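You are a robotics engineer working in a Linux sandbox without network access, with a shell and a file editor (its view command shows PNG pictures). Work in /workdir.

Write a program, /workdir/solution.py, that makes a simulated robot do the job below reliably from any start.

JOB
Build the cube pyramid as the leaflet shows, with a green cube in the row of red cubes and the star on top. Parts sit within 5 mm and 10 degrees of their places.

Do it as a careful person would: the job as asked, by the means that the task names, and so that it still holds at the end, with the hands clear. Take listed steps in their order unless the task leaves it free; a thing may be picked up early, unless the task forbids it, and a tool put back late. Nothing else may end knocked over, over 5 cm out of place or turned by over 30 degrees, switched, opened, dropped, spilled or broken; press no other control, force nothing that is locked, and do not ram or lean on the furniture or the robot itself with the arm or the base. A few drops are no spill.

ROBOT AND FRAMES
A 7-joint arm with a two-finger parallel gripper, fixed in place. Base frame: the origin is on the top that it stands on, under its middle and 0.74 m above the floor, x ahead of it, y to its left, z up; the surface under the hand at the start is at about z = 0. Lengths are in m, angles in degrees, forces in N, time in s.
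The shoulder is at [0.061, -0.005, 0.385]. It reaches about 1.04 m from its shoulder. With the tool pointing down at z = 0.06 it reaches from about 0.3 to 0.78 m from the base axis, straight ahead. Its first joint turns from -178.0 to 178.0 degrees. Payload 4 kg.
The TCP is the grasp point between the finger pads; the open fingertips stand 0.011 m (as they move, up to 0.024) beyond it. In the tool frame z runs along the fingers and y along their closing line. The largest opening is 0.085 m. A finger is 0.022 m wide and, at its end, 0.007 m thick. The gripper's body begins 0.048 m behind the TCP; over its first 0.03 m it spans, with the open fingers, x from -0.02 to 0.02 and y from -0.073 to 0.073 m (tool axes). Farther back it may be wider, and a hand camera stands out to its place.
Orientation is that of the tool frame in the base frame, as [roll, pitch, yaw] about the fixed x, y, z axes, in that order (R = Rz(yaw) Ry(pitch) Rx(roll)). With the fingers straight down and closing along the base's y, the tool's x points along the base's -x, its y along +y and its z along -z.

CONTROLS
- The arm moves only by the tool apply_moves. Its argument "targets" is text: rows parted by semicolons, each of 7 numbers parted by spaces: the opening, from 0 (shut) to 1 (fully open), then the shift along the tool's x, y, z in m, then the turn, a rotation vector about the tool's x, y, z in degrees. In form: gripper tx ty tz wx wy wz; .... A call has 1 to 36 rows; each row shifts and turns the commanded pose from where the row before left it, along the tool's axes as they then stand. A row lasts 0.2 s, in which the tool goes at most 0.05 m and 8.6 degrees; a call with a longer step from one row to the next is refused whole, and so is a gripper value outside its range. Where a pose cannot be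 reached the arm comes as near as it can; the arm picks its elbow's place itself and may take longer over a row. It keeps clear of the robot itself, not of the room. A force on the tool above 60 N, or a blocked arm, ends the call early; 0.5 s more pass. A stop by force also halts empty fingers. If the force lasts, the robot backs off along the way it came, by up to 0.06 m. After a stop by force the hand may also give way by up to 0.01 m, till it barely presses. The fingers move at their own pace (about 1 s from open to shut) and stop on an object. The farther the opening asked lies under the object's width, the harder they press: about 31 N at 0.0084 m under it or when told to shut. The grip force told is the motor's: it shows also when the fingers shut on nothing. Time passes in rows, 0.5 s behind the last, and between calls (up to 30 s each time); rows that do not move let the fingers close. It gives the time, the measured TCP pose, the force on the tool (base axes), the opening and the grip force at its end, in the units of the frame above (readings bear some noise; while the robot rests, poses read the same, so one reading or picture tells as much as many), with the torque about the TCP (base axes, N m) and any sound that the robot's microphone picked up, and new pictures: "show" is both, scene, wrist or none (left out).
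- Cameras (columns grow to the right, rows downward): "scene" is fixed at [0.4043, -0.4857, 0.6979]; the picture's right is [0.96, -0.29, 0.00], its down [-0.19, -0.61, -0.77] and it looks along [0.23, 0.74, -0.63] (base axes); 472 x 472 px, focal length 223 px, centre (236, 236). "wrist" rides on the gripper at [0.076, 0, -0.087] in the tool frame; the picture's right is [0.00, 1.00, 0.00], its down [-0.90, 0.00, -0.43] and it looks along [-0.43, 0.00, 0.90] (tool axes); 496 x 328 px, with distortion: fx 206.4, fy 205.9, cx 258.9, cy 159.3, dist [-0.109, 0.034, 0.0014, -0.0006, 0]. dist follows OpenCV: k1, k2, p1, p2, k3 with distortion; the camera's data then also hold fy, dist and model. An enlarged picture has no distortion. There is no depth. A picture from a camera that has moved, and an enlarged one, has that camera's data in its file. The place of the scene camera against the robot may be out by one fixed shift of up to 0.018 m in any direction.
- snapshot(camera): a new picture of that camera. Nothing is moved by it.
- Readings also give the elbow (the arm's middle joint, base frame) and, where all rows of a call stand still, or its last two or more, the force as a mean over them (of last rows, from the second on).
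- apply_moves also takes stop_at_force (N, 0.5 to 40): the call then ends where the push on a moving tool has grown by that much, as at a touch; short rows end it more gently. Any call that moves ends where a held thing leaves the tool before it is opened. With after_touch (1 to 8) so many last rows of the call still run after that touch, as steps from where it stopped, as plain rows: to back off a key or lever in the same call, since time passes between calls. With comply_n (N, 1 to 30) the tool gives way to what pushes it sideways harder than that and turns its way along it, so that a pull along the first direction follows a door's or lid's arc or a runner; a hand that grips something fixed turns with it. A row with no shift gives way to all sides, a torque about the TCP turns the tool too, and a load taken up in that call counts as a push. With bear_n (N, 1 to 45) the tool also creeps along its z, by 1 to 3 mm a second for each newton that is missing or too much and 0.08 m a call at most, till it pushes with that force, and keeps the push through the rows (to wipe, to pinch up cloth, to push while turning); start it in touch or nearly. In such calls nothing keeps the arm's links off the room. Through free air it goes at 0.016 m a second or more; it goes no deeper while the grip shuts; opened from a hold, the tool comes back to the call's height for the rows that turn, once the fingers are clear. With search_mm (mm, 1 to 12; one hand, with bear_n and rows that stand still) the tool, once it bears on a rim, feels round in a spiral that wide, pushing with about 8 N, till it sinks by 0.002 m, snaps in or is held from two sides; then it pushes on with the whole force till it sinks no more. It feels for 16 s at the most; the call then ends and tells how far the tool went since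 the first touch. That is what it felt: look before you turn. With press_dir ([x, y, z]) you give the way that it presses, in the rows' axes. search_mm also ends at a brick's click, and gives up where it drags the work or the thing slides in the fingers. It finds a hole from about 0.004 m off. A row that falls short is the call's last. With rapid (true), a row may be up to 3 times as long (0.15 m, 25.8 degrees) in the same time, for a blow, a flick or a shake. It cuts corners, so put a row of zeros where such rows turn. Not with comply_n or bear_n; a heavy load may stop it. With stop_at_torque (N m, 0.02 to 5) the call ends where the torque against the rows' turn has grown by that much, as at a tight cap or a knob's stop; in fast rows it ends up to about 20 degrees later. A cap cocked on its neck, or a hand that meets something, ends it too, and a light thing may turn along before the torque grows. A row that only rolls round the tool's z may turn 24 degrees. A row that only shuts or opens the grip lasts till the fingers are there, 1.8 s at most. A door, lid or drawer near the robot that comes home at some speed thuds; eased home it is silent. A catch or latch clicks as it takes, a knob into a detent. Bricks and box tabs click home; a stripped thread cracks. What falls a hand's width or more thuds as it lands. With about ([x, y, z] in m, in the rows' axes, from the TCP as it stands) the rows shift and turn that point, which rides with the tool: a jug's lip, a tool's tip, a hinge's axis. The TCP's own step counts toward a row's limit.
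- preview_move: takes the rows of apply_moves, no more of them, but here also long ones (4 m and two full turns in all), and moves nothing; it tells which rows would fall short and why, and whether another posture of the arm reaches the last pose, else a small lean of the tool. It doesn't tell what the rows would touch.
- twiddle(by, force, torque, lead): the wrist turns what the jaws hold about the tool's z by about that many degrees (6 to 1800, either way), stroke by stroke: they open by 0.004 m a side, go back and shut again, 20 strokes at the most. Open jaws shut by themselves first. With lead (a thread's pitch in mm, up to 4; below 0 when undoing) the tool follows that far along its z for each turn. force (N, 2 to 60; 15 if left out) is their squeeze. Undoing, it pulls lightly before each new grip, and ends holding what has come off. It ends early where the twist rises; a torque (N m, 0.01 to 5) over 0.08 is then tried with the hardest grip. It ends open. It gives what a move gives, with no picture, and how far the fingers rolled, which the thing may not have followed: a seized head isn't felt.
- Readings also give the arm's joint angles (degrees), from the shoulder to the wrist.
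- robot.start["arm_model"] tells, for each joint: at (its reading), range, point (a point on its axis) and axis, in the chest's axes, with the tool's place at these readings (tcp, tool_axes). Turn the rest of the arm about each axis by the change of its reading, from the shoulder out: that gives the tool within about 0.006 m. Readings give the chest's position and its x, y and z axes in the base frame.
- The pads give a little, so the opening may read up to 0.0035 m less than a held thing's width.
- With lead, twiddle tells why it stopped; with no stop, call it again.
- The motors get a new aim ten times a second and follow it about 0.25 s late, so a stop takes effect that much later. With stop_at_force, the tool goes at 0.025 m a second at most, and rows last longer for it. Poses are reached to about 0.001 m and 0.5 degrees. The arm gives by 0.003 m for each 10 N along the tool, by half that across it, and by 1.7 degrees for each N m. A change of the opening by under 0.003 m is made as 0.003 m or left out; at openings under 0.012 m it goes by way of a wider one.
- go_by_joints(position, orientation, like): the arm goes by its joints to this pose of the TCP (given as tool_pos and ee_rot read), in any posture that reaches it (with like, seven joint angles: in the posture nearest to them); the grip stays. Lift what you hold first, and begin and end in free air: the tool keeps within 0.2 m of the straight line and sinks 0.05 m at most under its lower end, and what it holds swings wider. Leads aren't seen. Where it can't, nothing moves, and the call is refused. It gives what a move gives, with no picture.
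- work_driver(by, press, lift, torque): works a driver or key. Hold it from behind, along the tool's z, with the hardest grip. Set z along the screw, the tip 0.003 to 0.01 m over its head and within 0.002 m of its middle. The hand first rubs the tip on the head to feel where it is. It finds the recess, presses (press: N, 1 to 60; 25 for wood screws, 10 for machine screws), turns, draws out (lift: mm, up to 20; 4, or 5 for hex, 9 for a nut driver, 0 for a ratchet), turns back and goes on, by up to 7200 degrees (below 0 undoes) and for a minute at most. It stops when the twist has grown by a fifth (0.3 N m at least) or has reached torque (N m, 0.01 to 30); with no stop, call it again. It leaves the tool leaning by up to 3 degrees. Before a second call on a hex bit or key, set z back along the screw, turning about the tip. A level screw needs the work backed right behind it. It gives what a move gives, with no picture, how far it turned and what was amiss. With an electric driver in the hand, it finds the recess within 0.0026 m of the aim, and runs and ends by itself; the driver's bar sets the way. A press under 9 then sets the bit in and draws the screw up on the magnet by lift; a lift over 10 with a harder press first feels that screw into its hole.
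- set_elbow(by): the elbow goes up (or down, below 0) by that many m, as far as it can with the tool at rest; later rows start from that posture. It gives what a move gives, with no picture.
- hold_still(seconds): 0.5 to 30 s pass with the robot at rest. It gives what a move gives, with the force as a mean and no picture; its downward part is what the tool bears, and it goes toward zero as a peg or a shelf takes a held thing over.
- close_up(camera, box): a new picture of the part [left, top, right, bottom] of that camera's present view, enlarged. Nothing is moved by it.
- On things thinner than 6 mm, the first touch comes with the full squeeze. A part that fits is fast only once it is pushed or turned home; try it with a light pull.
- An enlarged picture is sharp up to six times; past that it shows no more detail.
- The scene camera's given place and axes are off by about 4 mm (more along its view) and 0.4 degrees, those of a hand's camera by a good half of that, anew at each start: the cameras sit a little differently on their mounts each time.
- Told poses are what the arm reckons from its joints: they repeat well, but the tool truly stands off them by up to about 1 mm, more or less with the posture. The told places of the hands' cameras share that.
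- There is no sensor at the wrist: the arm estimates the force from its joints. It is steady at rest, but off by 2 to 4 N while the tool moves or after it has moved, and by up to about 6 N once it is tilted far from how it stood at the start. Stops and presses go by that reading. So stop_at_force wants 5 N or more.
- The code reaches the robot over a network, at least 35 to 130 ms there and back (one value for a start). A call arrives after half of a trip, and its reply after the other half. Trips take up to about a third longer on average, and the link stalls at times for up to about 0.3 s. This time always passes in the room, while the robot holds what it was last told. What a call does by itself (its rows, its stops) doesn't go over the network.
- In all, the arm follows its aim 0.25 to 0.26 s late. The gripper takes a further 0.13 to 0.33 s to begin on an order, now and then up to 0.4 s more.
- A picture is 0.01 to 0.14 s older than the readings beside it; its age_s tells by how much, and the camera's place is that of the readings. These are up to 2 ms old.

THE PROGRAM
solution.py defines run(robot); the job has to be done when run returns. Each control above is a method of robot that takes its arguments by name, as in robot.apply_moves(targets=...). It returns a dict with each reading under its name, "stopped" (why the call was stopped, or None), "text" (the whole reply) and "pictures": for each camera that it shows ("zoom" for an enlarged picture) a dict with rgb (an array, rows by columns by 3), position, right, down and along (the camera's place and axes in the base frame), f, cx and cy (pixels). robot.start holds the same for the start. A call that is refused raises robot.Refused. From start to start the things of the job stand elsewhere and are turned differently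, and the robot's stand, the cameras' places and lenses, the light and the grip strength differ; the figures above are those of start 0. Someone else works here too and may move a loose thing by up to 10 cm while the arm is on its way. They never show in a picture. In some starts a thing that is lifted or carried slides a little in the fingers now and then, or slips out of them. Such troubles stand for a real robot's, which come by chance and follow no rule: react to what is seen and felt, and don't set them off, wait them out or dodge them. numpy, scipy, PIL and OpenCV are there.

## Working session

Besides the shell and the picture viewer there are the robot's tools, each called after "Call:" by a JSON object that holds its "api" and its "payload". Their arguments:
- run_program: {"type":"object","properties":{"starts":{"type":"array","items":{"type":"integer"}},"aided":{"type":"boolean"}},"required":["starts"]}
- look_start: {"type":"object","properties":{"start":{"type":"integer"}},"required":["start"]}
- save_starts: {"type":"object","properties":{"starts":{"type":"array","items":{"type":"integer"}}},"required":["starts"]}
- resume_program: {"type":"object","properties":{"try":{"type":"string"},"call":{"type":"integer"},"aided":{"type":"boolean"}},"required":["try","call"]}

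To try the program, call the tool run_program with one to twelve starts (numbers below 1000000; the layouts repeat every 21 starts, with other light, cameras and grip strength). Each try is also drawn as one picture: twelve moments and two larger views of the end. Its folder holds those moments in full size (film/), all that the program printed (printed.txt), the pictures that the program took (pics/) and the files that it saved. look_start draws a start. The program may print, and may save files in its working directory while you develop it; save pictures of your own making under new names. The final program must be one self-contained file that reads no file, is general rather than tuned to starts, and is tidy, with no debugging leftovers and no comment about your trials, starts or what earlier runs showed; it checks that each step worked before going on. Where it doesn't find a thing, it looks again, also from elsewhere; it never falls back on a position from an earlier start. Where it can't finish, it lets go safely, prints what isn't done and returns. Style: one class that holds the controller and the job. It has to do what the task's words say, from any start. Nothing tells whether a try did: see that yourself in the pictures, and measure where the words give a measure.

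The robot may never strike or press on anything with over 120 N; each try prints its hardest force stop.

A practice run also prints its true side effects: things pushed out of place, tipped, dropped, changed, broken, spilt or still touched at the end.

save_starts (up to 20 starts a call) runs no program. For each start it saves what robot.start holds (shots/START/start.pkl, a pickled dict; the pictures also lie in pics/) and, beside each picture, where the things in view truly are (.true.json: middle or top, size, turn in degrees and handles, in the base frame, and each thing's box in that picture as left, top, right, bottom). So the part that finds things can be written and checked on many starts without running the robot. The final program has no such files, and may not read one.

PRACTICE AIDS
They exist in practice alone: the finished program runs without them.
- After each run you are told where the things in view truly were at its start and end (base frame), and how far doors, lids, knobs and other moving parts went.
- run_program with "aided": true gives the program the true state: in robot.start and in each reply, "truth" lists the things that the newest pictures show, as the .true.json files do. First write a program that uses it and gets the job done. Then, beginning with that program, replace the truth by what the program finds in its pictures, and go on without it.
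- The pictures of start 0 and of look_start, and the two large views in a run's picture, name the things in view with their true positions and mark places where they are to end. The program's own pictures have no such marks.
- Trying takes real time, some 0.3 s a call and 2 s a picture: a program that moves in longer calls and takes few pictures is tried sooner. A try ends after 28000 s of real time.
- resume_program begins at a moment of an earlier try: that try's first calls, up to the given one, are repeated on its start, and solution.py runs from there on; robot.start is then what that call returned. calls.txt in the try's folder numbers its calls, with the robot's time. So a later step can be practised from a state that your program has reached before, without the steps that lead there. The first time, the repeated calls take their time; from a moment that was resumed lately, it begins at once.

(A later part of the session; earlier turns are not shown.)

```bash
cd /workdir; ls; ls dev; wc -l dev/*.py; cat dev/p1_head.py
```

```text
dev
pics
runs
shots
solution.py
start0
a.png
b.png
ba.py
col.py
dev
dist.py
leaf.npy
leafT.npy
lib.py
m_scene_0.png
m_scene_12.png
m_scene_18.png
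m_scene_6.png
m_wrist_0.png
m_wrist_18.png
m_wrist_9.png
meas.py
mont.py
p1_head.py
p2_vision.py
runs
sheet.py
shots
t1.py
t2.py
t3.py
t4.py
vw.py
x0.npy
   43 dev/ba.py
   39 dev/col.py
    9 dev/dist.py
   32 dev/lib.py
   25 dev/meas.py
   17 dev/mont.py
  333 dev/p1_head.py
  134 dev/p2_vision.py
   14 dev/sheet.py
   17 dev/t1.py
   36 dev/t2.py
   55 dev/t3.py
   20 dev/t4.py
    4 dev/vw.py
  778 total
"""Build the leaflet's cube pyramid on its stand and put the star on top.

Every part is found by its colour, fitted as a 3D model to the edges in the wrist camera's
pictures, gripped where the hand has room, measured again in the fingers and set down against
the stand as the same picture shows it. Poses are 4x4 matrices; lengths are in metres.
"""
import itertools
from types import SimpleNamespace as Record

import cv2
import numpy as np
from scipy.ndimage import map_coordinates
from scipy.optimize import least_squares
from scipy.spatial import ConvexHull
from scipy.spatial.transform import Rotation

RED, GREEN, BLUE, YELLOW, WOOD = 1, 2, 3, 4, 5
COLOUR_NAMES = {RED: "red", GREEN: "green", BLUE: "blue", YELLOW: "yellow"}

# The leaflet's rows, from the bottom up and from left to right as seen from the front.
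ROWS = [
    [RED, RED, GREEN, RED, RED],
    [GREEN, YELLOW, GREEN, GREEN],
    [GREEN, GREEN, BLUE],
    [RED, GREEN],
    [GREEN],
]

CUBE = 0.036
PITCH = 0.0374
TRAY_OUTER = (0.099, 0.024)
TRAY_INNER = (0.094, 0.019)
TRAY_FLOOR = 0.036
TRAY_RIM = 0.042
STAR_BASE = 0.043
STAR_BASE_HEIGHT = 0.011
STAR_HEIGHT = 0.063
STAR_RADIUS = 0.028
STAR_THICKNESS = 0.012

FULL_OPENING = 0.085
UP = np.array([0.0, 0.0, 1.0])


# Geometry

def make_pose(position=(0, 0, 0), rotation=None):
    pose = np.eye(4)
    pose[:3, 3] = position
    if rotation is not None:
        pose[:3, :3] = rotation
    return pose


def turn(axis, angle):
    return Rotation.from_rotvec(np.eye(3)["xyz".index(axis)] * angle).as_matrix()


def flat_pose(x, y, z, yaw):
    return make_pose((x, y, z), turn("z", yaw))


def twist_pose(twist):
    return make_pose(twist[:3], Rotation.from_rotvec(twist[3:]).as_matrix())


def tool_pose(position, heading, lean=0.0):
    """The tool with its camera side toward the heading and its fingers leaning that way."""
    return make_pose(position, turn("z", heading) @ np.diag([1.0, -1, -1]) @ turn("y", lean))


def shifted(pose, shift):
    return make_pose(pose[:3, 3] + shift, pose[:3, :3])


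def carry(pose, points):
    return points @ pose[:3, :3].T + pose[:3, 3]


def yaw_of(pose):
    return np.arctan2(pose[1, 0], pose[0, 0])


def wrap(angle, period=2 * np.pi):
    return (angle + period / 2) % period - period / 2


def angle_between(a, b):
    return Rotation.from_matrix(a[:3, :3].T @ b[:3, :3]).magnitude()


def distance(a, b):
    return np.linalg.norm(a[:3, 3] - b[:3, 3])


def convex(points):
    """A convex solid: its corners and the outward planes of its faces."""
    points = np.asarray(points, float)
    return Record(corners=points, planes=np.unique(ConvexHull(points).equations.round(6), axis=0))


def block(xs, ys, zs):
    return convex(list(itertools.product(xs, ys, zs)))


def moved(solids, pose):
    result = []
    for solid in solids:
        normals = solid.planes[:, :3] @ pose[:3, :3].T
        planes = np.c_[normals, solid.planes[:, 3] - normals @ pose[:3, 3]]
        result.append(Record(corners=carry(pose, solid.corners), planes=planes))
    return result


def gaps(points, solids):
    """For each point, a lower bound of its distance to the solids; below zero inside one."""
    result = np.full(len(points), np.inf)
    for solid in solids:
        result = np.minimum(result, (points @ solid.planes[:, :3].T + solid.planes[:, 3]).max(1))
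    return result


def hidden(points, eye, solids, margin=0.0):
    """Which points have one of the solids, grown by the margin, between them and the eye."""
    result = np.zeros(len(points), bool)
    for solid in solids:
        height = points @ solid.planes[:, :3].T + solid.planes[:, 3] - margin
        rise = (eye - points) @ solid.planes[:, :3].T
        crossing = -height / np.where(np.abs(rise) < 1e-12, 1e-12, rise)
        enter = np.where(rise < -1e-12, crossing, 0).max(1)
        leave = np.where(rise >= -1e-12, crossing, 1).min(1)
        result |= np.maximum(enter, 0) < np.minimum(leave, 1)
    return result


def ring_edges(corners):
    return list(zip(corners, np.roll(corners, -1, axis=0)))


def rectangle(half_x, half_y, z):
    return np.array([(-half_x, -half_y, z), (half_x, -half_y, z),
                     (half_x, half_y, z), (-half_x, half_y, z)])


def prism_edges(bottom, top):
    return ring_edges(bottom) + ring_edges(top) + list(zip(bottom, top))


def make_shape(solids, edges, spacing):
    """A model made of convex solids, with points and tangents strewn along its edges."""
    points, tangents = [], []
    for start, end in edges:
        length = np.linalg.norm(end - start)
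        count = max(2, round(length / spacing))
        for share in np.linspace(0.14, 0.86, count):
            points.append(start + share * (end - start))
            tangents.append((end - start) / length)
    return Record(solids=solids, points=np.array(points), tangents=np.array(tangents))


def cube_shape():
    half = CUBE / 2
    edge = half - 0.0003
    edges = prism_edges(rectangle(edge, edge, -edge), rectangle(edge, edge, edge))
    return make_shape([block(*[(-half, half)] * 3)], edges, 0.004)


def star_shape():
    """The topper about its middle, with the star's faces across y."""
    half, foot = STAR_BASE / 2, -STAR_HEIGHT / 2
    bottom, top = rectangle(half, half, foot), rectangle(half, half, foot + STAR_BASE_HEIGHT)
    hub = np.array([0, 0, STAR_HEIGHT / 2 - STAR_RADIUS])
    angles = np.arange(10) * np.pi / 5
    radii = STAR_RADIUS * np.tile([1.0, 0.45], 5)
    outline = hub + np.c_[np.sin(angles), np.zeros(10), np.cos(angles)] * radii[:, None]
    across = np.array([0, STAR_THICKNESS / 2, 0])
    solids = [convex([*bottom, *top])]
    for tip in range(0, 10, 2):
        kite = np.array([hub, outline[tip - 1], outline[tip], outline[tip + 1]])
        solids.append(convex([*(kite - across), *(kite + across)]))
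    edges = prism_edges(bottom, top) + prism_edges(outline - across, outline + across)
    return make_shape(solids, edges, 0.004)


def stand_shape():
    """The stand on the table: x runs along the row, and the front faces -y."""
    (long, wide), (inner_long, inner_wide) = TRAY_OUTER, TRAY_INNER
    solids = [block((-long, long), (-wide, wide), (0.031, TRAY_RIM)),
              block((-0.072, 0.072), (-0.04, 0.04), (0.0, 0.007)),
              block((-0.032, 0.032), (-0.018, 0.018), (0.007, 0.031))]
    edges = (ring_edges(rectangle(long, wide, TRAY_RIM))
             + ring_edges(rectangle(inner_long, inner_wide, TRAY_RIM)))
    return make_shape(solids, edges, 0.004)


def finger_reach(opening):
    """How far the fingertips stand beyond the TCP; they swing on links as the hand opens."""
    link = 0.0572
    return 0.0243 - link + np.sqrt(link ** 2 - (opening / 2 - 0.005) ** 2)


def finger_solids(opening):
    """The fingers, their links and the palm, in the tool frame."""
    gap, tip = opening / 2, finger_reach(opening)
    pad = [(gap, tip), (gap + 0.0075, tip), (gap + 0.0145, tip - 0.006),
           (gap + 0.0145, tip - 0.04), (gap, tip - 0.04)]
    links = [(gap, tip - 0.038), (gap + 0.0145, tip - 0.038), (gap + 0.031, tip - 0.044),
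             (0.063 + 0.26 * gap, -0.082), (0.066, -0.095), (0.006, -0.08)]
    solids = [block((-0.02, 0.02), (-0.03, 0.03), (-0.105, -0.048))]
    for side in (-1, 1):
        for outline, half in ((pad, 0.011), (links, 0.02)):
            solids.append(convex([(x, side * y, z) for x in (-half, half) for y, z in outline]))
    return solids


CUBE_SHAPE, STAR_SHAPE, STAND_SHAPE = cube_shape(), star_shape(), stand_shape()


# Pictures

def white_balanced(rgb):
    """The picture scaled so that the commonest bright tint, the table's, is white."""
    image = rgb.astype(np.float32)
    pixels = image[::4, ::4].reshape(-1, 3) + 1
    pixels = pixels[pixels.mean(1) >= np.percentile(pixels.mean(1), 45)]
    tints = pixels / pixels.mean(1, keepdims=True)
    near = np.linalg.norm(tints - 1, axis=1) < 0.26
    if near.sum() < 50:
        return image / 200
    for radius in (0.1, 0.05, 0.03):
        offsets = np.linalg.norm(tints - np.median(tints[near], axis=0), axis=1)
        near = offsets <= max(radius, np.percentile(offsets, 1))
    return image / np.median(pixels[near], axis=0)


def colour_labels(image):
    hue, saturation, value = cv2.split(cv2.cvtColor(image, cv2.COLOR_RGB2HSV))
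    labels = np.zeros(hue.shape, np.uint8)
    labels[(saturation > 0.22) & ((hue > 320) | (hue < 8))] = RED
    labels[(saturation > 0.22) & (hue > 125) & (hue < 180)] = GREEN
    labels[(saturation > 0.36) & (hue > 200) & (hue < 245)] = BLUE
    labels[(saturation > 0.22) & (hue > 18) & (hue < 42)] = WOOD
    labels[(saturation > np.where(hue > 42, 0.33, 0.55)) & (hue > 39) & (hue < 65)] = YELLOW
    labels[value < 0.16] = 0
    return labels


def make_view(picture):
    """A picture without distortion, with its colour labels and its camera's told pose."""
    image = white_balanced(picture["rgb"])
    centre = np.array([picture["cx"], picture["cy"]]) - 0.5
    valid = np.ones(image.shape[:2], np.uint8)
    if picture.get("dist") is not None:
        lens = np.array([[picture["f"], 0, centre[0]], [0, picture["fy"], centre[1]], [0, 0, 1]])
        border = np.array([image.shape[1], image.shape[0]]) // 20
        centre = centre + border
        ideal = np.array([[picture["f"], 0, centre[0]], [0, picture["f"], centre[1]], [0, 0, 1]])
        size = (int(image.shape[1] + 2 * border[0]), int(image.shape[0] + 2 * border[1]))
        maps = cv2.initUndistortRectifyMap(lens, np.array(picture["dist"], float), None, ideal,
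                                           size, cv2.CV_32FC1)
        image = cv2.remap(image, *maps, cv2.INTER_LINEAR, borderMode=cv2.BORDER_REPLICATE)
        valid = cv2.remap(valid, *maps, cv2.INTER_NEAREST)
    image = cv2.GaussianBlur(image, (0, 0), 0.7)
    axes = np.array([picture["right"], picture["down"], picture["along"]]).T
    told = make_pose(picture["position"], Rotation.from_matrix(axes).as_matrix())
    return Record(image=image, labels=colour_labels(image) * valid, valid=valid > 0, told=told,
                  pose=told, f=picture["f"], centre=centre, hand=[])


def project(view, points):
    local = (points - view.pose[:3, 3]) @ view.pose[:3, :3]
    return local[..., :2] / np.maximum(local[..., 2:], 1e-3) * view.f + view.centre


def pixel_rays(view, pixels):
    flat = (np.atleast_2d(pixels) - view.centre) / view.f
    return np.c_[flat, np.ones(len(flat))] @ view.pose[:3, :3].T


def on_level(view, pixels, z):
    """Where the pixels' rays meet the level z."""
    rays, eye = pixel_rays(view, pixels), view.pose[:3, 3]
    return eye + rays * ((z - eye[2]) / np.minimum(rays[:, 2], -1e-6))[:, None]


def values_at(array, pixels):
    """The array's values at the pixels, and zero outside it."""
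    cols, rows = np.moveaxis(np.round(np.clip(pixels, -1, 1e4)).astype(int), -1, 0)
    inside = (cols >= 0) & (rows >= 0) & (cols < array.shape[1]) & (rows < array.shape[0])
    return np.where(inside, array[rows * inside, cols * inside], array.dtype.type(0))


def silhouette(view, corner_sets):
    mask = np.zeros(view.labels.shape, np.uint8)
    for corners in corner_sets:
        pixels = np.clip(project(view, corners), -2e4, 2e4)
        hull = cv2.convexHull(np.round(pixels * 8).astype(np.int32))
        cv2.fillConvexPoly(mask, hull, 1, shift=3)
    return mask > 0


def outline_of(view, shape, pose):
    return silhouette(view, [carry(pose, solid.corners) for solid in shape.solids])


def blobs(mask, least):
    """The mask's connected patches of at least that many pixels, the largest first."""
    count, index, stats, _ = cv2.connectedComponentsWithStats(mask.astype(np.uint8), None, 4)
    areas = stats[:, cv2.CC_STAT_AREA]
    return [index == i for i in np.argsort(-areas) if i > 0 and areas[i] >= least]


def middle_of(mask):
    moments = cv2.moments(mask.astype(np.uint8), True)
    return np.array([moments["m10"], moments["m01"]]) / max(moments["m00"], 1)


def match_outline(view, shape, blob, known, rests, yaws):
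    """The pose, among turns of the resting poses, whose outline covers the blob best."""
    best = (0.0, None)
    middle = middle_of(blob)
    for rest, yaw in itertools.product(rests, yaws):
        level = max(rest[2, 3], CUBE / 2)
        aim = on_level(view, middle, level)[0]
        pose = flat_pose(aim[0], aim[1], 0, yaw) @ rest
        outline = outline_of(view, shape, pose) & known
        if outline.any():
            pose = shifted(pose, aim - on_level(view, middle_of(outline), level)[0])
            outline = outline_of(view, shape, pose) & known
            share = np.count_nonzero(outline & blob) / np.count_nonzero(outline | blob)
            if share > best[0]:
                best = (share, pose)
    return best
```

```bash
cd /workdir; cat dev/p2_vision.py; cat dev/lib.py; cat dev/vw.py; cat dev/sheet.py
```

```text
def visible_edges(view, shape, pose, blockers):
    """Which edge points of the shape the view shows, each apart from its neighbours."""
    eye = view.pose[:3, 3]
    points = carry(pose, shape.points)
    pixels = project(view, points)
    seen = np.ones(len(points), bool)
    for step in ((4, 4), (-4, 4), (4, -4), (-4, -4)):
        seen &= values_at(view.valid, pixels + step)
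    index = np.flatnonzero(seen)
    index = index[~hidden(points[index], eye, moved(shape.solids, pose), -0.0007)]
    index = index[~hidden(points[index], eye, blockers + view.hand, 0.0015)]
    along = project(view, points[index] + shape.tangents[index] @ pose[:3, :3].T * 1e-3) - pixels[index]
    length = np.linalg.norm(along, axis=1, keepdims=True) + 1e-9
    along /= length
    apart = pixels[index][None] - pixels[index][:, None]
    lengthwise = np.abs((apart * along[:, None]).sum(2))
    crosswise = np.abs(apart[..., 0] * along[:, None, 1] - apart[..., 1] * along[:, None, 0])
    depth = np.linalg.norm(points[index] - eye, axis=1)
    crowded = ((crosswise < 3) & (lengthwise < 3 * length + 1) & (np.abs(along @ along.T) > 0.9)
               & (depth[:, None] - depth[None] > 0.008)).any(1)
    return index[~crowded & (length[:, 0] > 0.3e-3 * view.f / depth)]


def find_edges(view, points, tangents, reach):
    """The picture's edges within reach pixels across the model's: places, normals, strengths."""
    pixels = project(view, points)
    along = project(view, points + tangents * 1e-3) - pixels
    along /= np.linalg.norm(along, axis=1, keepdims=True) + 1e-9
    normals = np.c_[-along[:, 1], along[:, 0]]
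    steps = np.arange(-np.ceil(2 * reach) - 2, np.ceil(2 * reach) + 3) / 2
    grid = (pixels[:, None, None] + steps[:, None, None] * normals[:, None, None]
            + np.array([-1.5, 0, 1.5])[:, None] * along[:, None, None])
    profile = np.stack([map_coordinates(channel, [grid[..., 1], grid[..., 0]], order=1, mode="nearest")
                        for channel in np.moveaxis(view.image, 2, 0)], -1).mean(2)
    slope = np.linalg.norm(profile[:, 2:] - profile[:, :-2], axis=2)
    before, at, after = slope[:, :-2], slope[:, 1:-1], slope[:, 2:]
    peaks = np.where((at >= before) & (at >= after), at, 0)
    best = (peaks / (1 + (steps[2:-2] / reach) ** 2)).argmax(1)
    pick = (np.arange(len(points)), best)
    bend = np.minimum(before[pick] - 2 * at[pick] + after[pick], -1e-6)
    offsets = steps[2:-2][best] + np.clip(0.25 * (before[pick] - after[pick]) / bend, -0.5, 0.5)
    return pixels + offsets[:, None] * normals, normals, peaks[pick]


def fit_edges(view, shape, pose, spread, reach, blockers):
    """Fit the shape to the view's edges, from a pose that is good to reach metres.

    The spread tells how far the pose may give along and about its own axes. The result holds
    the pose, the share of the visible edge that was found, and the edge places themselves.
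    """
    scale = view.f / distance(view.pose, pose)
    finest = max(1.5, 0.0006 * scale)
    spread, twist, start = np.array(spread), np.zeros(6), pose
    for window in np.geomspace(max(reach * scale, finest), finest, 4):
        index = visible_edges(view, shape, pose, blockers)
        if len(index) < 8:
            return Record(pose=start, share=0.0, count=0)
        points = shape.points[index]
        places, normals, strength = find_edges(
            view, carry(pose, points), shape.tangents[index] @ pose[:3, :3].T, window)
        trust = np.clip((strength - 0.015) / 0.04, 0, 1)
        for _ in range(4):
            world = carry(pose, points)
            local = (world - view.pose[:3, 3]) @ view.pose[:3, :3]
            miss = ((project(view, world) - places) * normals).sum(1)
            slope = np.c_[normals, -(normals * local[:, :2]).sum(1) / local[:, 2]] * view.f / local[:, 2:]
            slope = slope @ view.pose[:3, :3].T @ start[:3, :3]
            arms = (world - pose[:3, 3]) @ start[:3, :3]
            jacobian = np.c_[slope, np.cross(arms, slope)] * spread
            weight = trust / (1 + (miss / (0.35 * window)) ** 2)
            twist -= np.linalg.solve(jacobian.T @ (jacobian * weight[:, None]) + np.eye(6),
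                                     jacobian.T @ (weight * miss) + twist)
            pose = start @ twist_pose(twist * spread)
    found = (np.abs(miss) < 0.6 * finest) & (trust > 0.3)
    return Record(pose=pose, share=found.mean(), count=int(found.sum()), points=points[found],
                  places=places[found], normals=normals[found])


def open_area(view, blockers):
    """The pixels that neither the hand nor any of the blockers covers."""
    eye, along = view.pose[:3, 3], view.pose[:3, 2]
    ahead = [solid.corners for solid in blockers + view.hand if ((solid.corners - eye) @ along).max() > 0.02]
    covered = cv2.dilate(silhouette(view, ahead).astype(np.uint8), np.ones((5, 5), np.uint8))
    return view.valid & (covered == 0)


def colour_cover(view, shape, pose, colour, blockers):
    """How much of the shape is in sight, and how much of that has the colour."""
    points = carry(pose, shape.core)
    pixels = project(view, points)
    seen = values_at(view.valid, pixels) & ~hidden(points, view.pose[:3, 3], blockers + view.hand, 0.002)
    return seen.mean(), np.count_nonzero(values_at(view.labels, pixels[seen]) == colour) / max(seen.sum(), 1)


def split_in_two(mask):
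    """A mask's halves along its longest axis."""
    rows, cols = np.nonzero(mask)
    offsets = np.c_[cols, rows] - middle_of(mask)
    first = offsets @ np.linalg.eigh(offsets.T @ offsets)[1][:, 1] > 0
    half = np.zeros_like(mask)
    half[rows[first], cols[first]] = True
    return half, mask & ~half


def fit_leaflet(views, stand):
    """The foot of the leaflet that stands beside the stand, and the share of its print seen."""
    colours, xs, ups = np.array(LEAFLET_PRINT).T
    marks = np.c_[xs, ups * np.sin(LEAFLET_LEAN), ups * np.cos(LEAFLET_LEAN)]
    misses = [{colour: cv2.distanceTransform((view.labels != colour).astype(np.uint8), cv2.DIST_L2, 3)
               for colour in COLOUR_NAMES} for view in views]

    def scores(feet):
        cos, sin = np.cos(feet[:, 2:]), np.sin(feet[:, 2:])
        points = np.stack([feet[:, :1] + cos * marks[:, 0] - sin * marks[:, 1],
                           feet[:, 1:2] + sin * marks[:, 0] + cos * marks[:, 1],
                           0 * cos + marks[:, 2]], -1)
        hits = []
        for view, miss in zip(views, misses):
            pixels = project(view, points)
            hits.append([values_at(view.valid, pixels[:, i])
                         / (1 + (values_at(miss[colour], pixels[:, i]) / 3) ** 2)
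                         for i, colour in enumerate(colours)])
        return np.mean(hits, axis=(0, 1)), np.max(hits, axis=0).mean(0)

    feet = np.array([(*carry(stand, np.array([x, side * y, 0]))[:2], yaw_of(stand) + (side < 0) * np.pi + yaw)
                     for side in (1, -1) for x in np.arange(-0.2, 0.201, 0.01)
                     for y in np.arange(0.1, 0.401, 0.01) for yaw in np.arange(-0.3, 0.31, 0.06)])
    best = feet[scores(feet)[0].argmax()]
    feet = best + np.array(list(itertools.product(np.linspace(-1, 1, 11), repeat=3))) * (0.012, 0.012, 0.06)
    score, seen = scores(feet)
    x, y, yaw = feet[score >= 0.99 * score.max()].mean(0)
    return flat_pose(x, y, 0, yaw), seen[score.argmax()]
import numpy as np
from scipy.spatial.transform import Rotation as Rot
def pose(r):
    return np.array(r['tool_pos'],float), Rot.from_euler('xyz',r['ee_rot'],degrees=True).as_matrix()
def down(yaw,tilt=0):
    # tool x (camera side) toward heading yaw; tilt leans z toward +x
    return Rot.from_euler('z',yaw,degrees=True).as_matrix()@np.diag([1.,-1,-1])@Rot.from_euler('y',tilt,degrees=True).as_matrix()
def rows(p0,R0,p1,R1,g,step=0.045,ang=8):
    rv=Rot.from_matrix(R0.T@R1).as_rotvec()
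    n=max(1,int(np.ceil(max(np.linalg.norm(p1-p0)/step,np.degrees(np.linalg.norm(rv))/ang))))
    out=[];R=R0
    for i in range(n):
        out.append([g,*(R.T@(p1-p0)/n),*np.degrees(rv/n)])
        R=R@Rot.from_rotvec(rv/n).as_matrix()
    return out
def txt(rs): return '; '.join(' '.join(f'{v:.5f}' for v in r) for r in rs)
class Dev:
    def __init__(s,robot):
        s.robot=robot; s.r=robot.start; s.g=1
    def go(s,p,R=None,g=None,step=0.045,**k):
        if g is not None: s.g=g
        p0,R0=pose(s.r)
        if R is None: R=R0
        p=np.array(p,float)
        rs=rows(p0,R0,p,R,s.g,step)
        for i in range(0,len(rs),36):
            s.r=s.robot.apply_moves(targets=txt(rs[i:i+36]),**(k if i+36>=len(rs) else {}))
        p1,R1=pose(s.r)
        print('go',p.round(4),'err mm',((p1-p)*1000).round(1),'deg',np.degrees(Rot.from_matrix(R1@R.T).as_rotvec()).round(2),s.r['joint angles'],s.r['stopped'],s.r['time'],'F',s.r['contact_force'],s.r['gripper_width'],s.r['gripper_force'])
        return s.r
    def zoom(s,box,cam='wrist'):
        return s.robot.close_up(camera=cam,box=box)['pictures']['zoom']
import sys,json,glob,cv2,numpy as np
sys.path.insert(0,'/workdir/dev')
def pic(f):
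    j=json.load(open(f[:-4]+'.json')); j['rgb']=cv2.imread(f)[...,::-1].copy(); return j
import cv2,glob,numpy as np,sys
def sheet(files,out,cols=3,w=496,h=328):
    ims=[]
    for f in files:
        im=cv2.imread(f) if isinstance(f,str) else f
        s=min(w/im.shape[1],h/im.shape[0])
        im=cv2.resize(im,None,fx=s,fy=s,interpolation=cv2.INTER_AREA)
        c=np.zeros((h,w,3),np.uint8); c[:im.shape[0],:im.shape[1]]=im[:h,:w]
        if isinstance(f,str): cv2.putText(c,f.split('/')[-1][:-4],(3,14),0,0.45,(0,255,255),1)
        ims.append(c)
    while len(ims)%cols: ims.append(np.zeros_like(ims[0]))
    cv2.imwrite(out,np.vstack([np.hstack(ims[i:i+cols]) for i in range(0,len(ims),cols)]))
if __name__=='__main__':
    sheet(sys.argv[2:],'dev/a.png',int(sys.argv[1]))
```

View /workdir/start0/pics/000_scene.png

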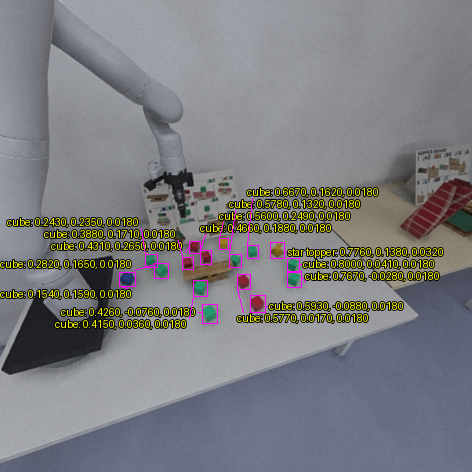

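```bash
cd /workdir; ls runs runs/007_start1/pics runs/006_start0/pics | head -150 | tr '\n' ' '; cat dev/t3.py; cat dev/ba.py; cat shots/0/pics/*wrist.true.json | head -40
```

```text
runs: 002_start1 003_start13 005_start0 006_start0 007_start1 007_start10 007_start11 007_start13 007_start17 007_start19 007_start2 007_start8 008_start0  runs/006_start0/pics: 000_scene.json 000_scene.png 000_wrist.json 000_wrist.png 005_zoom.json 005_zoom.png 008_zoom.json 008_zoom.png 011_zoom.json 011_zoom.png 014_zoom.json 014_zoom.png 017_zoom.json 017_zoom.png 018_wrist.json 018_wrist.png 019_zoom.json 019_zoom.png 020_wrist.json 020_wrist.png 021_wrist.json 021_wrist.png 022_wrist.json 022_wrist.png 024_zoom.json 024_zoom.png 025_wrist.json 025_wrist.png 026_zoom.json 026_zoom.png 027_wrist.json 027_wrist.png 028_zoom.json 028_zoom.png 029_wrist.json 029_wrist.png 032_zoom.json 032_zoom.png 034_wrist.json 034_wrist.png 035_wrist.json 035_wrist.png 036_zoom.json 036_zoom.png 039_wrist.json 039_wrist.png 040_zoom.json 040_zoom.png 043_wrist.json 043_wrist.png 044_zoom.json 044_zoom.png  runs/007_start1/pics: 000_scene.json 000_scene.png 000_wrist.json 000_wrist.png 002_wrist.json 002_wrist.png 003_wrist.json 003_wrist.png 005_wrist.json 005_wrist.png 006_wrist.json 006_wrist.png 008_zoom.json 008_zoom.png from vw import *
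from p1_head import *
from sheet import sheet
T=cv2.imread('a.png')[38:330,80:490,::-1].astype(np.float32)/200
np.save('leafT.npy',T)
H,W=T.shape[:2]
def chroma(im): 
    m=im.mean(2,keepdims=True); return (im-m)/(m+0.3)
Tc=cv2.GaussianBlur(chroma(T),(0,0),3)
uu,vv=np.meshgrid(np.arange(5,W-5,4),np.arange(30,H-3,4)); tc=Tc[vv,uu].reshape(-1,3)
U=(uu.ravel()+.5)/W-.5; Vv=1-(vv.ravel()+.5)/H
def card(x,y,yaw,lean,z0,w,h,U,Vv):
    return carry(flat_pose(x,y,0,yaw),np.c_[U*w,Vv*h*np.sin(lean),z0+Vv*h*np.cos(lean)])
def stand(V):
    best=(0,None)
    for v in V[1:]:
        known=v.valid&~np.isin(v.labels,(1,2,3,4))
        for b in blobs(v.labels==WOOD,200)[:3]:
            r=match_outline(v,STAND_SHAPE,b,known,[np.eye(4)],np.radians(np.arange(0,180,1.5)))
            if r[0]>best[0]: best=r
    return best[1]
ims=[]
for s in (1,2,8,10,11,13,17,19):
    V=[make_view(pic(f)) for f in sorted(glob.glob(f'runs/007_start{s}/pics/*wrist.png'))]
    S=stand(V)
    C=[cv2.GaussianBlur(chroma(v.image),(0,0),1.0) for v in V]
    ok=[v.valid&(cv2.blur(v.image.mean(2),(7,7))>0.35) for v in V]
    def res(p):
        P=card(*p,U,Vv); r=[]
        for v,c,o in zip(V,C,ok):
            px=project(v,P); k=values_at(o,px)
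            val=np.stack([map_coordinates(c[...,i],[px[:,1],px[:,0]],order=1) for i in range(3)],-1)
            r.append(((val-tc)*k[:,None]-tc*(~k)[:,None]*0.0).ravel())
        return np.concatenate(r)
    def corr(p):
        P=card(*p,U[::5],Vv[::5]); return sum((c[tuple(np.clip(project(v,P).round().astype(int)[:,::-1],0,np.array(c.shape[:2])-1).T)]*tc[::5]).sum() for v,c in zip(V,C))
    cand=[]
    for flip in (0,np.pi):
        F=S@flat_pose(0,0,0,flip)
        for du in np.arange(-.08,.081,.01):
            for dv in np.arange(.14,.27,.01):
                for da in np.radians([-6,-3,0,3,6]):
                    q=carry(F,np.array([du,dv,0])); p=[q[0],q[1],yaw_of(F)+da,.52,.03,.4,.285]; cand.append((corr(p),p,F))
    _,p,F=max(cand,key=lambda k:k[0])
    p=least_squares(res,p,x_scale=0.01,loss='soft_l1',f_scale=0.05,diff_step=1e-3).x
    q=carry(np.linalg.inv(F),np.array([p[0],p[1],0]))
    print(s,'stand',F[:2,3].round(3),np.degrees(yaw_of(F)).round(1),'leaf rel',q[:2].round(3),np.degrees(wrap(p[2]-yaw_of(F))).round(1),'lean',np.degrees(p[3]).round(1),p[4:].round(3))
    # top view from the scene camera in the stand's frame
    v=make_view(pic(f'runs/007_start{s}/pics/000_scene.png'))
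    a,b=np.meshgrid(np.arange(-.8,.8,.004),np.arange(.6,-.5,-.004))
    px=project(v,carry(F,np.stack([a,b,0*a],-1))).astype(np.float32)
    im=np.clip(cv2.remap(v.image,px[...,0],px[...,1],1)*190,0,255).astype(np.uint8)[...,::-1].copy()
    for k in range(0,275,25): cv2.line(im,(0,k),(10 if k!=150 else 400,k),(0,0,255))
    ims.append(im)
sheet(ims,'a.png',4,400,275)
import sys; sys.path.insert(0,'dev')
from meas import *
V={int(f.split('/')[-1][:3]):load(f) for f in glob.glob('runs/005_start0/pics/*zoom.png')}
for v in V.values(): v['g']=cv2.GaussianBlur(v['im'].astype(np.float32),(0,0),0.8)
def rect(x,y,a,L,W,z,n=(24,8)):
    c,s=np.cos(a),np.sin(a); u=np.array([c,s,0]); w=np.array([-s,c,0]); o=np.array([x,y,z])
    P=[];N=[]
    for d,t,hl,hw,k in ((w,u,L/2,W/2,n[0]),(-w,u,L/2,W/2,n[0]),(u,w,W/2,L/2,n[1]),(-u,w,W/2,L/2,n[1])):
        for q in np.linspace(-.8,.8,k): P.append(o+d*hw+t*hl*q); N.append(d)
    return np.array(P),np.array(N)
def find(v,P,N,cal,reach,sign=None):
    T=np.cross(N,[0,0,1.])
    p=proj(v,P,cal); t=proj(v,P+T*1e-3,cal)-p; t/=np.linalg.norm(t,axis=1)[:,None]
    n=np.c_[-t[:,1],t[:,0]]; n*=np.sign(((proj(v,P+N*1e-3,cal)-p)*n).sum(1))[:,None]
    s=np.arange(-reach-1,reach+1.01,.5)
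    g=p[:,None,None]+s[None,:,None,None]*n[:,None,None]+np.arange(-2,3)[None,None,:,None]*t[:,None,None]
    pr=np.stack([map_coordinates(v['g'][...,k],[g[...,1],g[...,0]],order=1,mode='nearest').mean(2) for k in range(3)],-1)
    d=pr[:,2:]-pr[:,:-2]; m=np.linalg.norm(d,axis=2) if sign is None else sign*d.sum(2)/1.7
    k=m[:,1:-1].argmax(1)+1; i=np.arange(len(k)); a,b,c=m[i,k-1],m[i,k],m[i,k+1]
    off=s[1:-1][k]+.25*(a-c)/np.minimum(a-2*b+c,-1e-6)
    ok=(b>4)&(b>=a)&(b>=c)&(p[:,0]>5)&(p[:,1]>5)&(p[:,0]<490)&(p[:,1]<318)
    return p+off[:,None]*n,n,ok
cubes=np.array([[0.388,0.171,np.radians(-90)],[0.466,0.188,np.radians(99)],[0.578,0.132,np.radians(-49)],[0.415,0.036,np.radians(55)]])
x=np.r_[np.zeros(6),0.46,0.1003,0,0.199,0.047,0.189,0.038,0.040,0.036,cubes.ravel()]
def model(x):
    M=[(*rect(*x[6:9],x[9],x[10],x[13]),None),(*rect(*x[6:9],x[11],x[12],x[13]),1)]
    for c in x[15:].reshape(-1,3): M.append((*rect(*c,x[14],x[14],0.0357,(8,8)),None))
    return M
for reach in (6,4,3,2,1.5):
    obs=[]
    for k,v in V.items():
        for j,(P,N,sg) in enumerate(model(x)):
            q,n,ok=find(v,P,N,x[:6],reach,sg)
            facing=((v['C']-P)*N).sum(1)>0
            if j!=1: ok&=~facing
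            obs.append((v,j,q,n,ok))
    def res(x):
        M=model(x)
        return np.concatenate([((proj(v,M[j][0],x[:6])-q)*n).sum(1)[ok] for v,j,q,n,ok in obs])
    s=least_squares(res,x,loss='soft_l1',f_scale=.4,x_scale=1e-3); x=s.x
    print(reach,np.median(np.abs(s.fun)).round(2),len(s.fun),(x[:3]*1e3).round(2),np.degrees(x[3:6]).round(2),(x[6:15]*1e3).round(2))
print(x[15:].reshape(-1,3)-cubes)
np.save('dev/x0.npy',x)
{"time_s": 0.0, "things": [{"name": "cube", "centre": [0.431, 0.265, 0.018], "size": [0.036, 0.036, 0.036], "yaw": 153.0, "tilt": 0, "foot_top_z": [0.0, 0.036], "box": [283, 112, 315, 145]}, {"name": "cube", "centre": [0.388, 0.171, 0.018], "size": [0.036, 0.036, 0.036], "yaw": -90.0, "tilt": 0, "foot_top_z": [0.0, 0.036], "box": [229, 90, 254, 116]}, {"name": "cube", "centre": [0.767, -0.028, 0.018], "size": [0.036, 0.036, 0.036], "yaw": -53.0, "tilt": 0, "foot_top_z": [0.0, 0.036], "box": [166, 251, 181, 272]}, {"name": "cube", "centre": [0.466, 0.188, 0.018], "size": [0.036, 0.036, 0.036], "yaw": 99.0, "tilt": 0, "foot_top_z": [0.0, 0.036], "box": [241, 133, 265, 162]}, {"name": "cube", "centre": [0.593, -0.088, 0.018], "size": [0.036, 0.036, 0.036], "yaw": -75.0, "tilt": 0, "foot_top_z": [0.0, 0.036], "box": [108, 190, 139, 216]}, {"name": "cube", "centre": [0.426, -0.076, 0.018], "size": [0.036, 0.036, 0.036], "yaw": -164.0, "tilt": 0, "foot_top_z": [0.0, 0.036], "box": [84, 113, 124, 142]}, {"name": "cube", "centre": [0.56, 0.249, 0.018], "size": [0.036, 0.036, 0.036], "yaw": 165.0, "tilt": 0, "foot_top_z": [0.0, 0.036], "box": [273, 177, 298, 206]}, {"name": "cube", "centre": [0.578, 0.132, 0.018], "size": [0.036, 0.036, 0.036], "yaw": -49.0, "tilt": 0, "foot_top_z": [0.0, 0.036], "box": [213, 184, 240, 214]}, {"name": "cube", "centre": [0.8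, 0.041, 0.018], "size": [0.036, 0.036, 0.036], "yaw": 131.0, "tilt": 0, "foot_top_z": [0.0, 0.036], "box": [185, 256, 209, 281]}, {"name": "cube", "centre": [0.667, 0.162, 0.018], "size": [0.036, 0.036, 0.036], "yaw": -3.0, "tilt": 0, "foot_top_z": [0.0, 0.036], "box": [234, 220, 252, 244]}, {"name": "cube", "centre": [0.282, 0.165, 0.018], "size": [0.036, 0.036, 0.036], "yaw": 38.0, "tilt": 0, "foot_top_z": [0.0, 0.036], "box": [216, 6, 254, 49]}, {"name": "cube", "centre": [0.154, 0.159, 0.018], "size": [0.036, 0.036, 0.036], "yaw": 152.0, "tilt": 0, "foot_top_z": [0.0, 0.036]}, {"name": "cube", "centre": [0.577, 0.017, 0.018], "size": [0.036, 0.036, 0.036], "yaw": -164.0, "tilt": 0, "foot_top_z": [0.0, 0.036], "box": [155, 184, 181, 202]}, {"name": "cube", "centre": [0.415, 0.036, 0.018], "size": [0.036, 0.036, 0.036], "yaw": 55.0, "tilt": 0, "foot_top_z": [0.0, 0.036], "box": [145, 103, 180, 136]}, {"name": "cube", "centre": [0.243, 0.235, 0.018], "size": [0.036, 0.036, 0.036], "yaw": 5.0, "tilt": 0, "foot_top_z": [0.0, 0.036], "box": [272, -14, 302, 16]}, {"name": "star topper", "centre": [0.776, 0.138, 0.032], "size": [0.053, 0.043, 0.063], "yaw": -159.0, "tilt": 0, "foot_top_z": [0.0, 0.063], "box": [223, 250, 246, 280]}]}
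```

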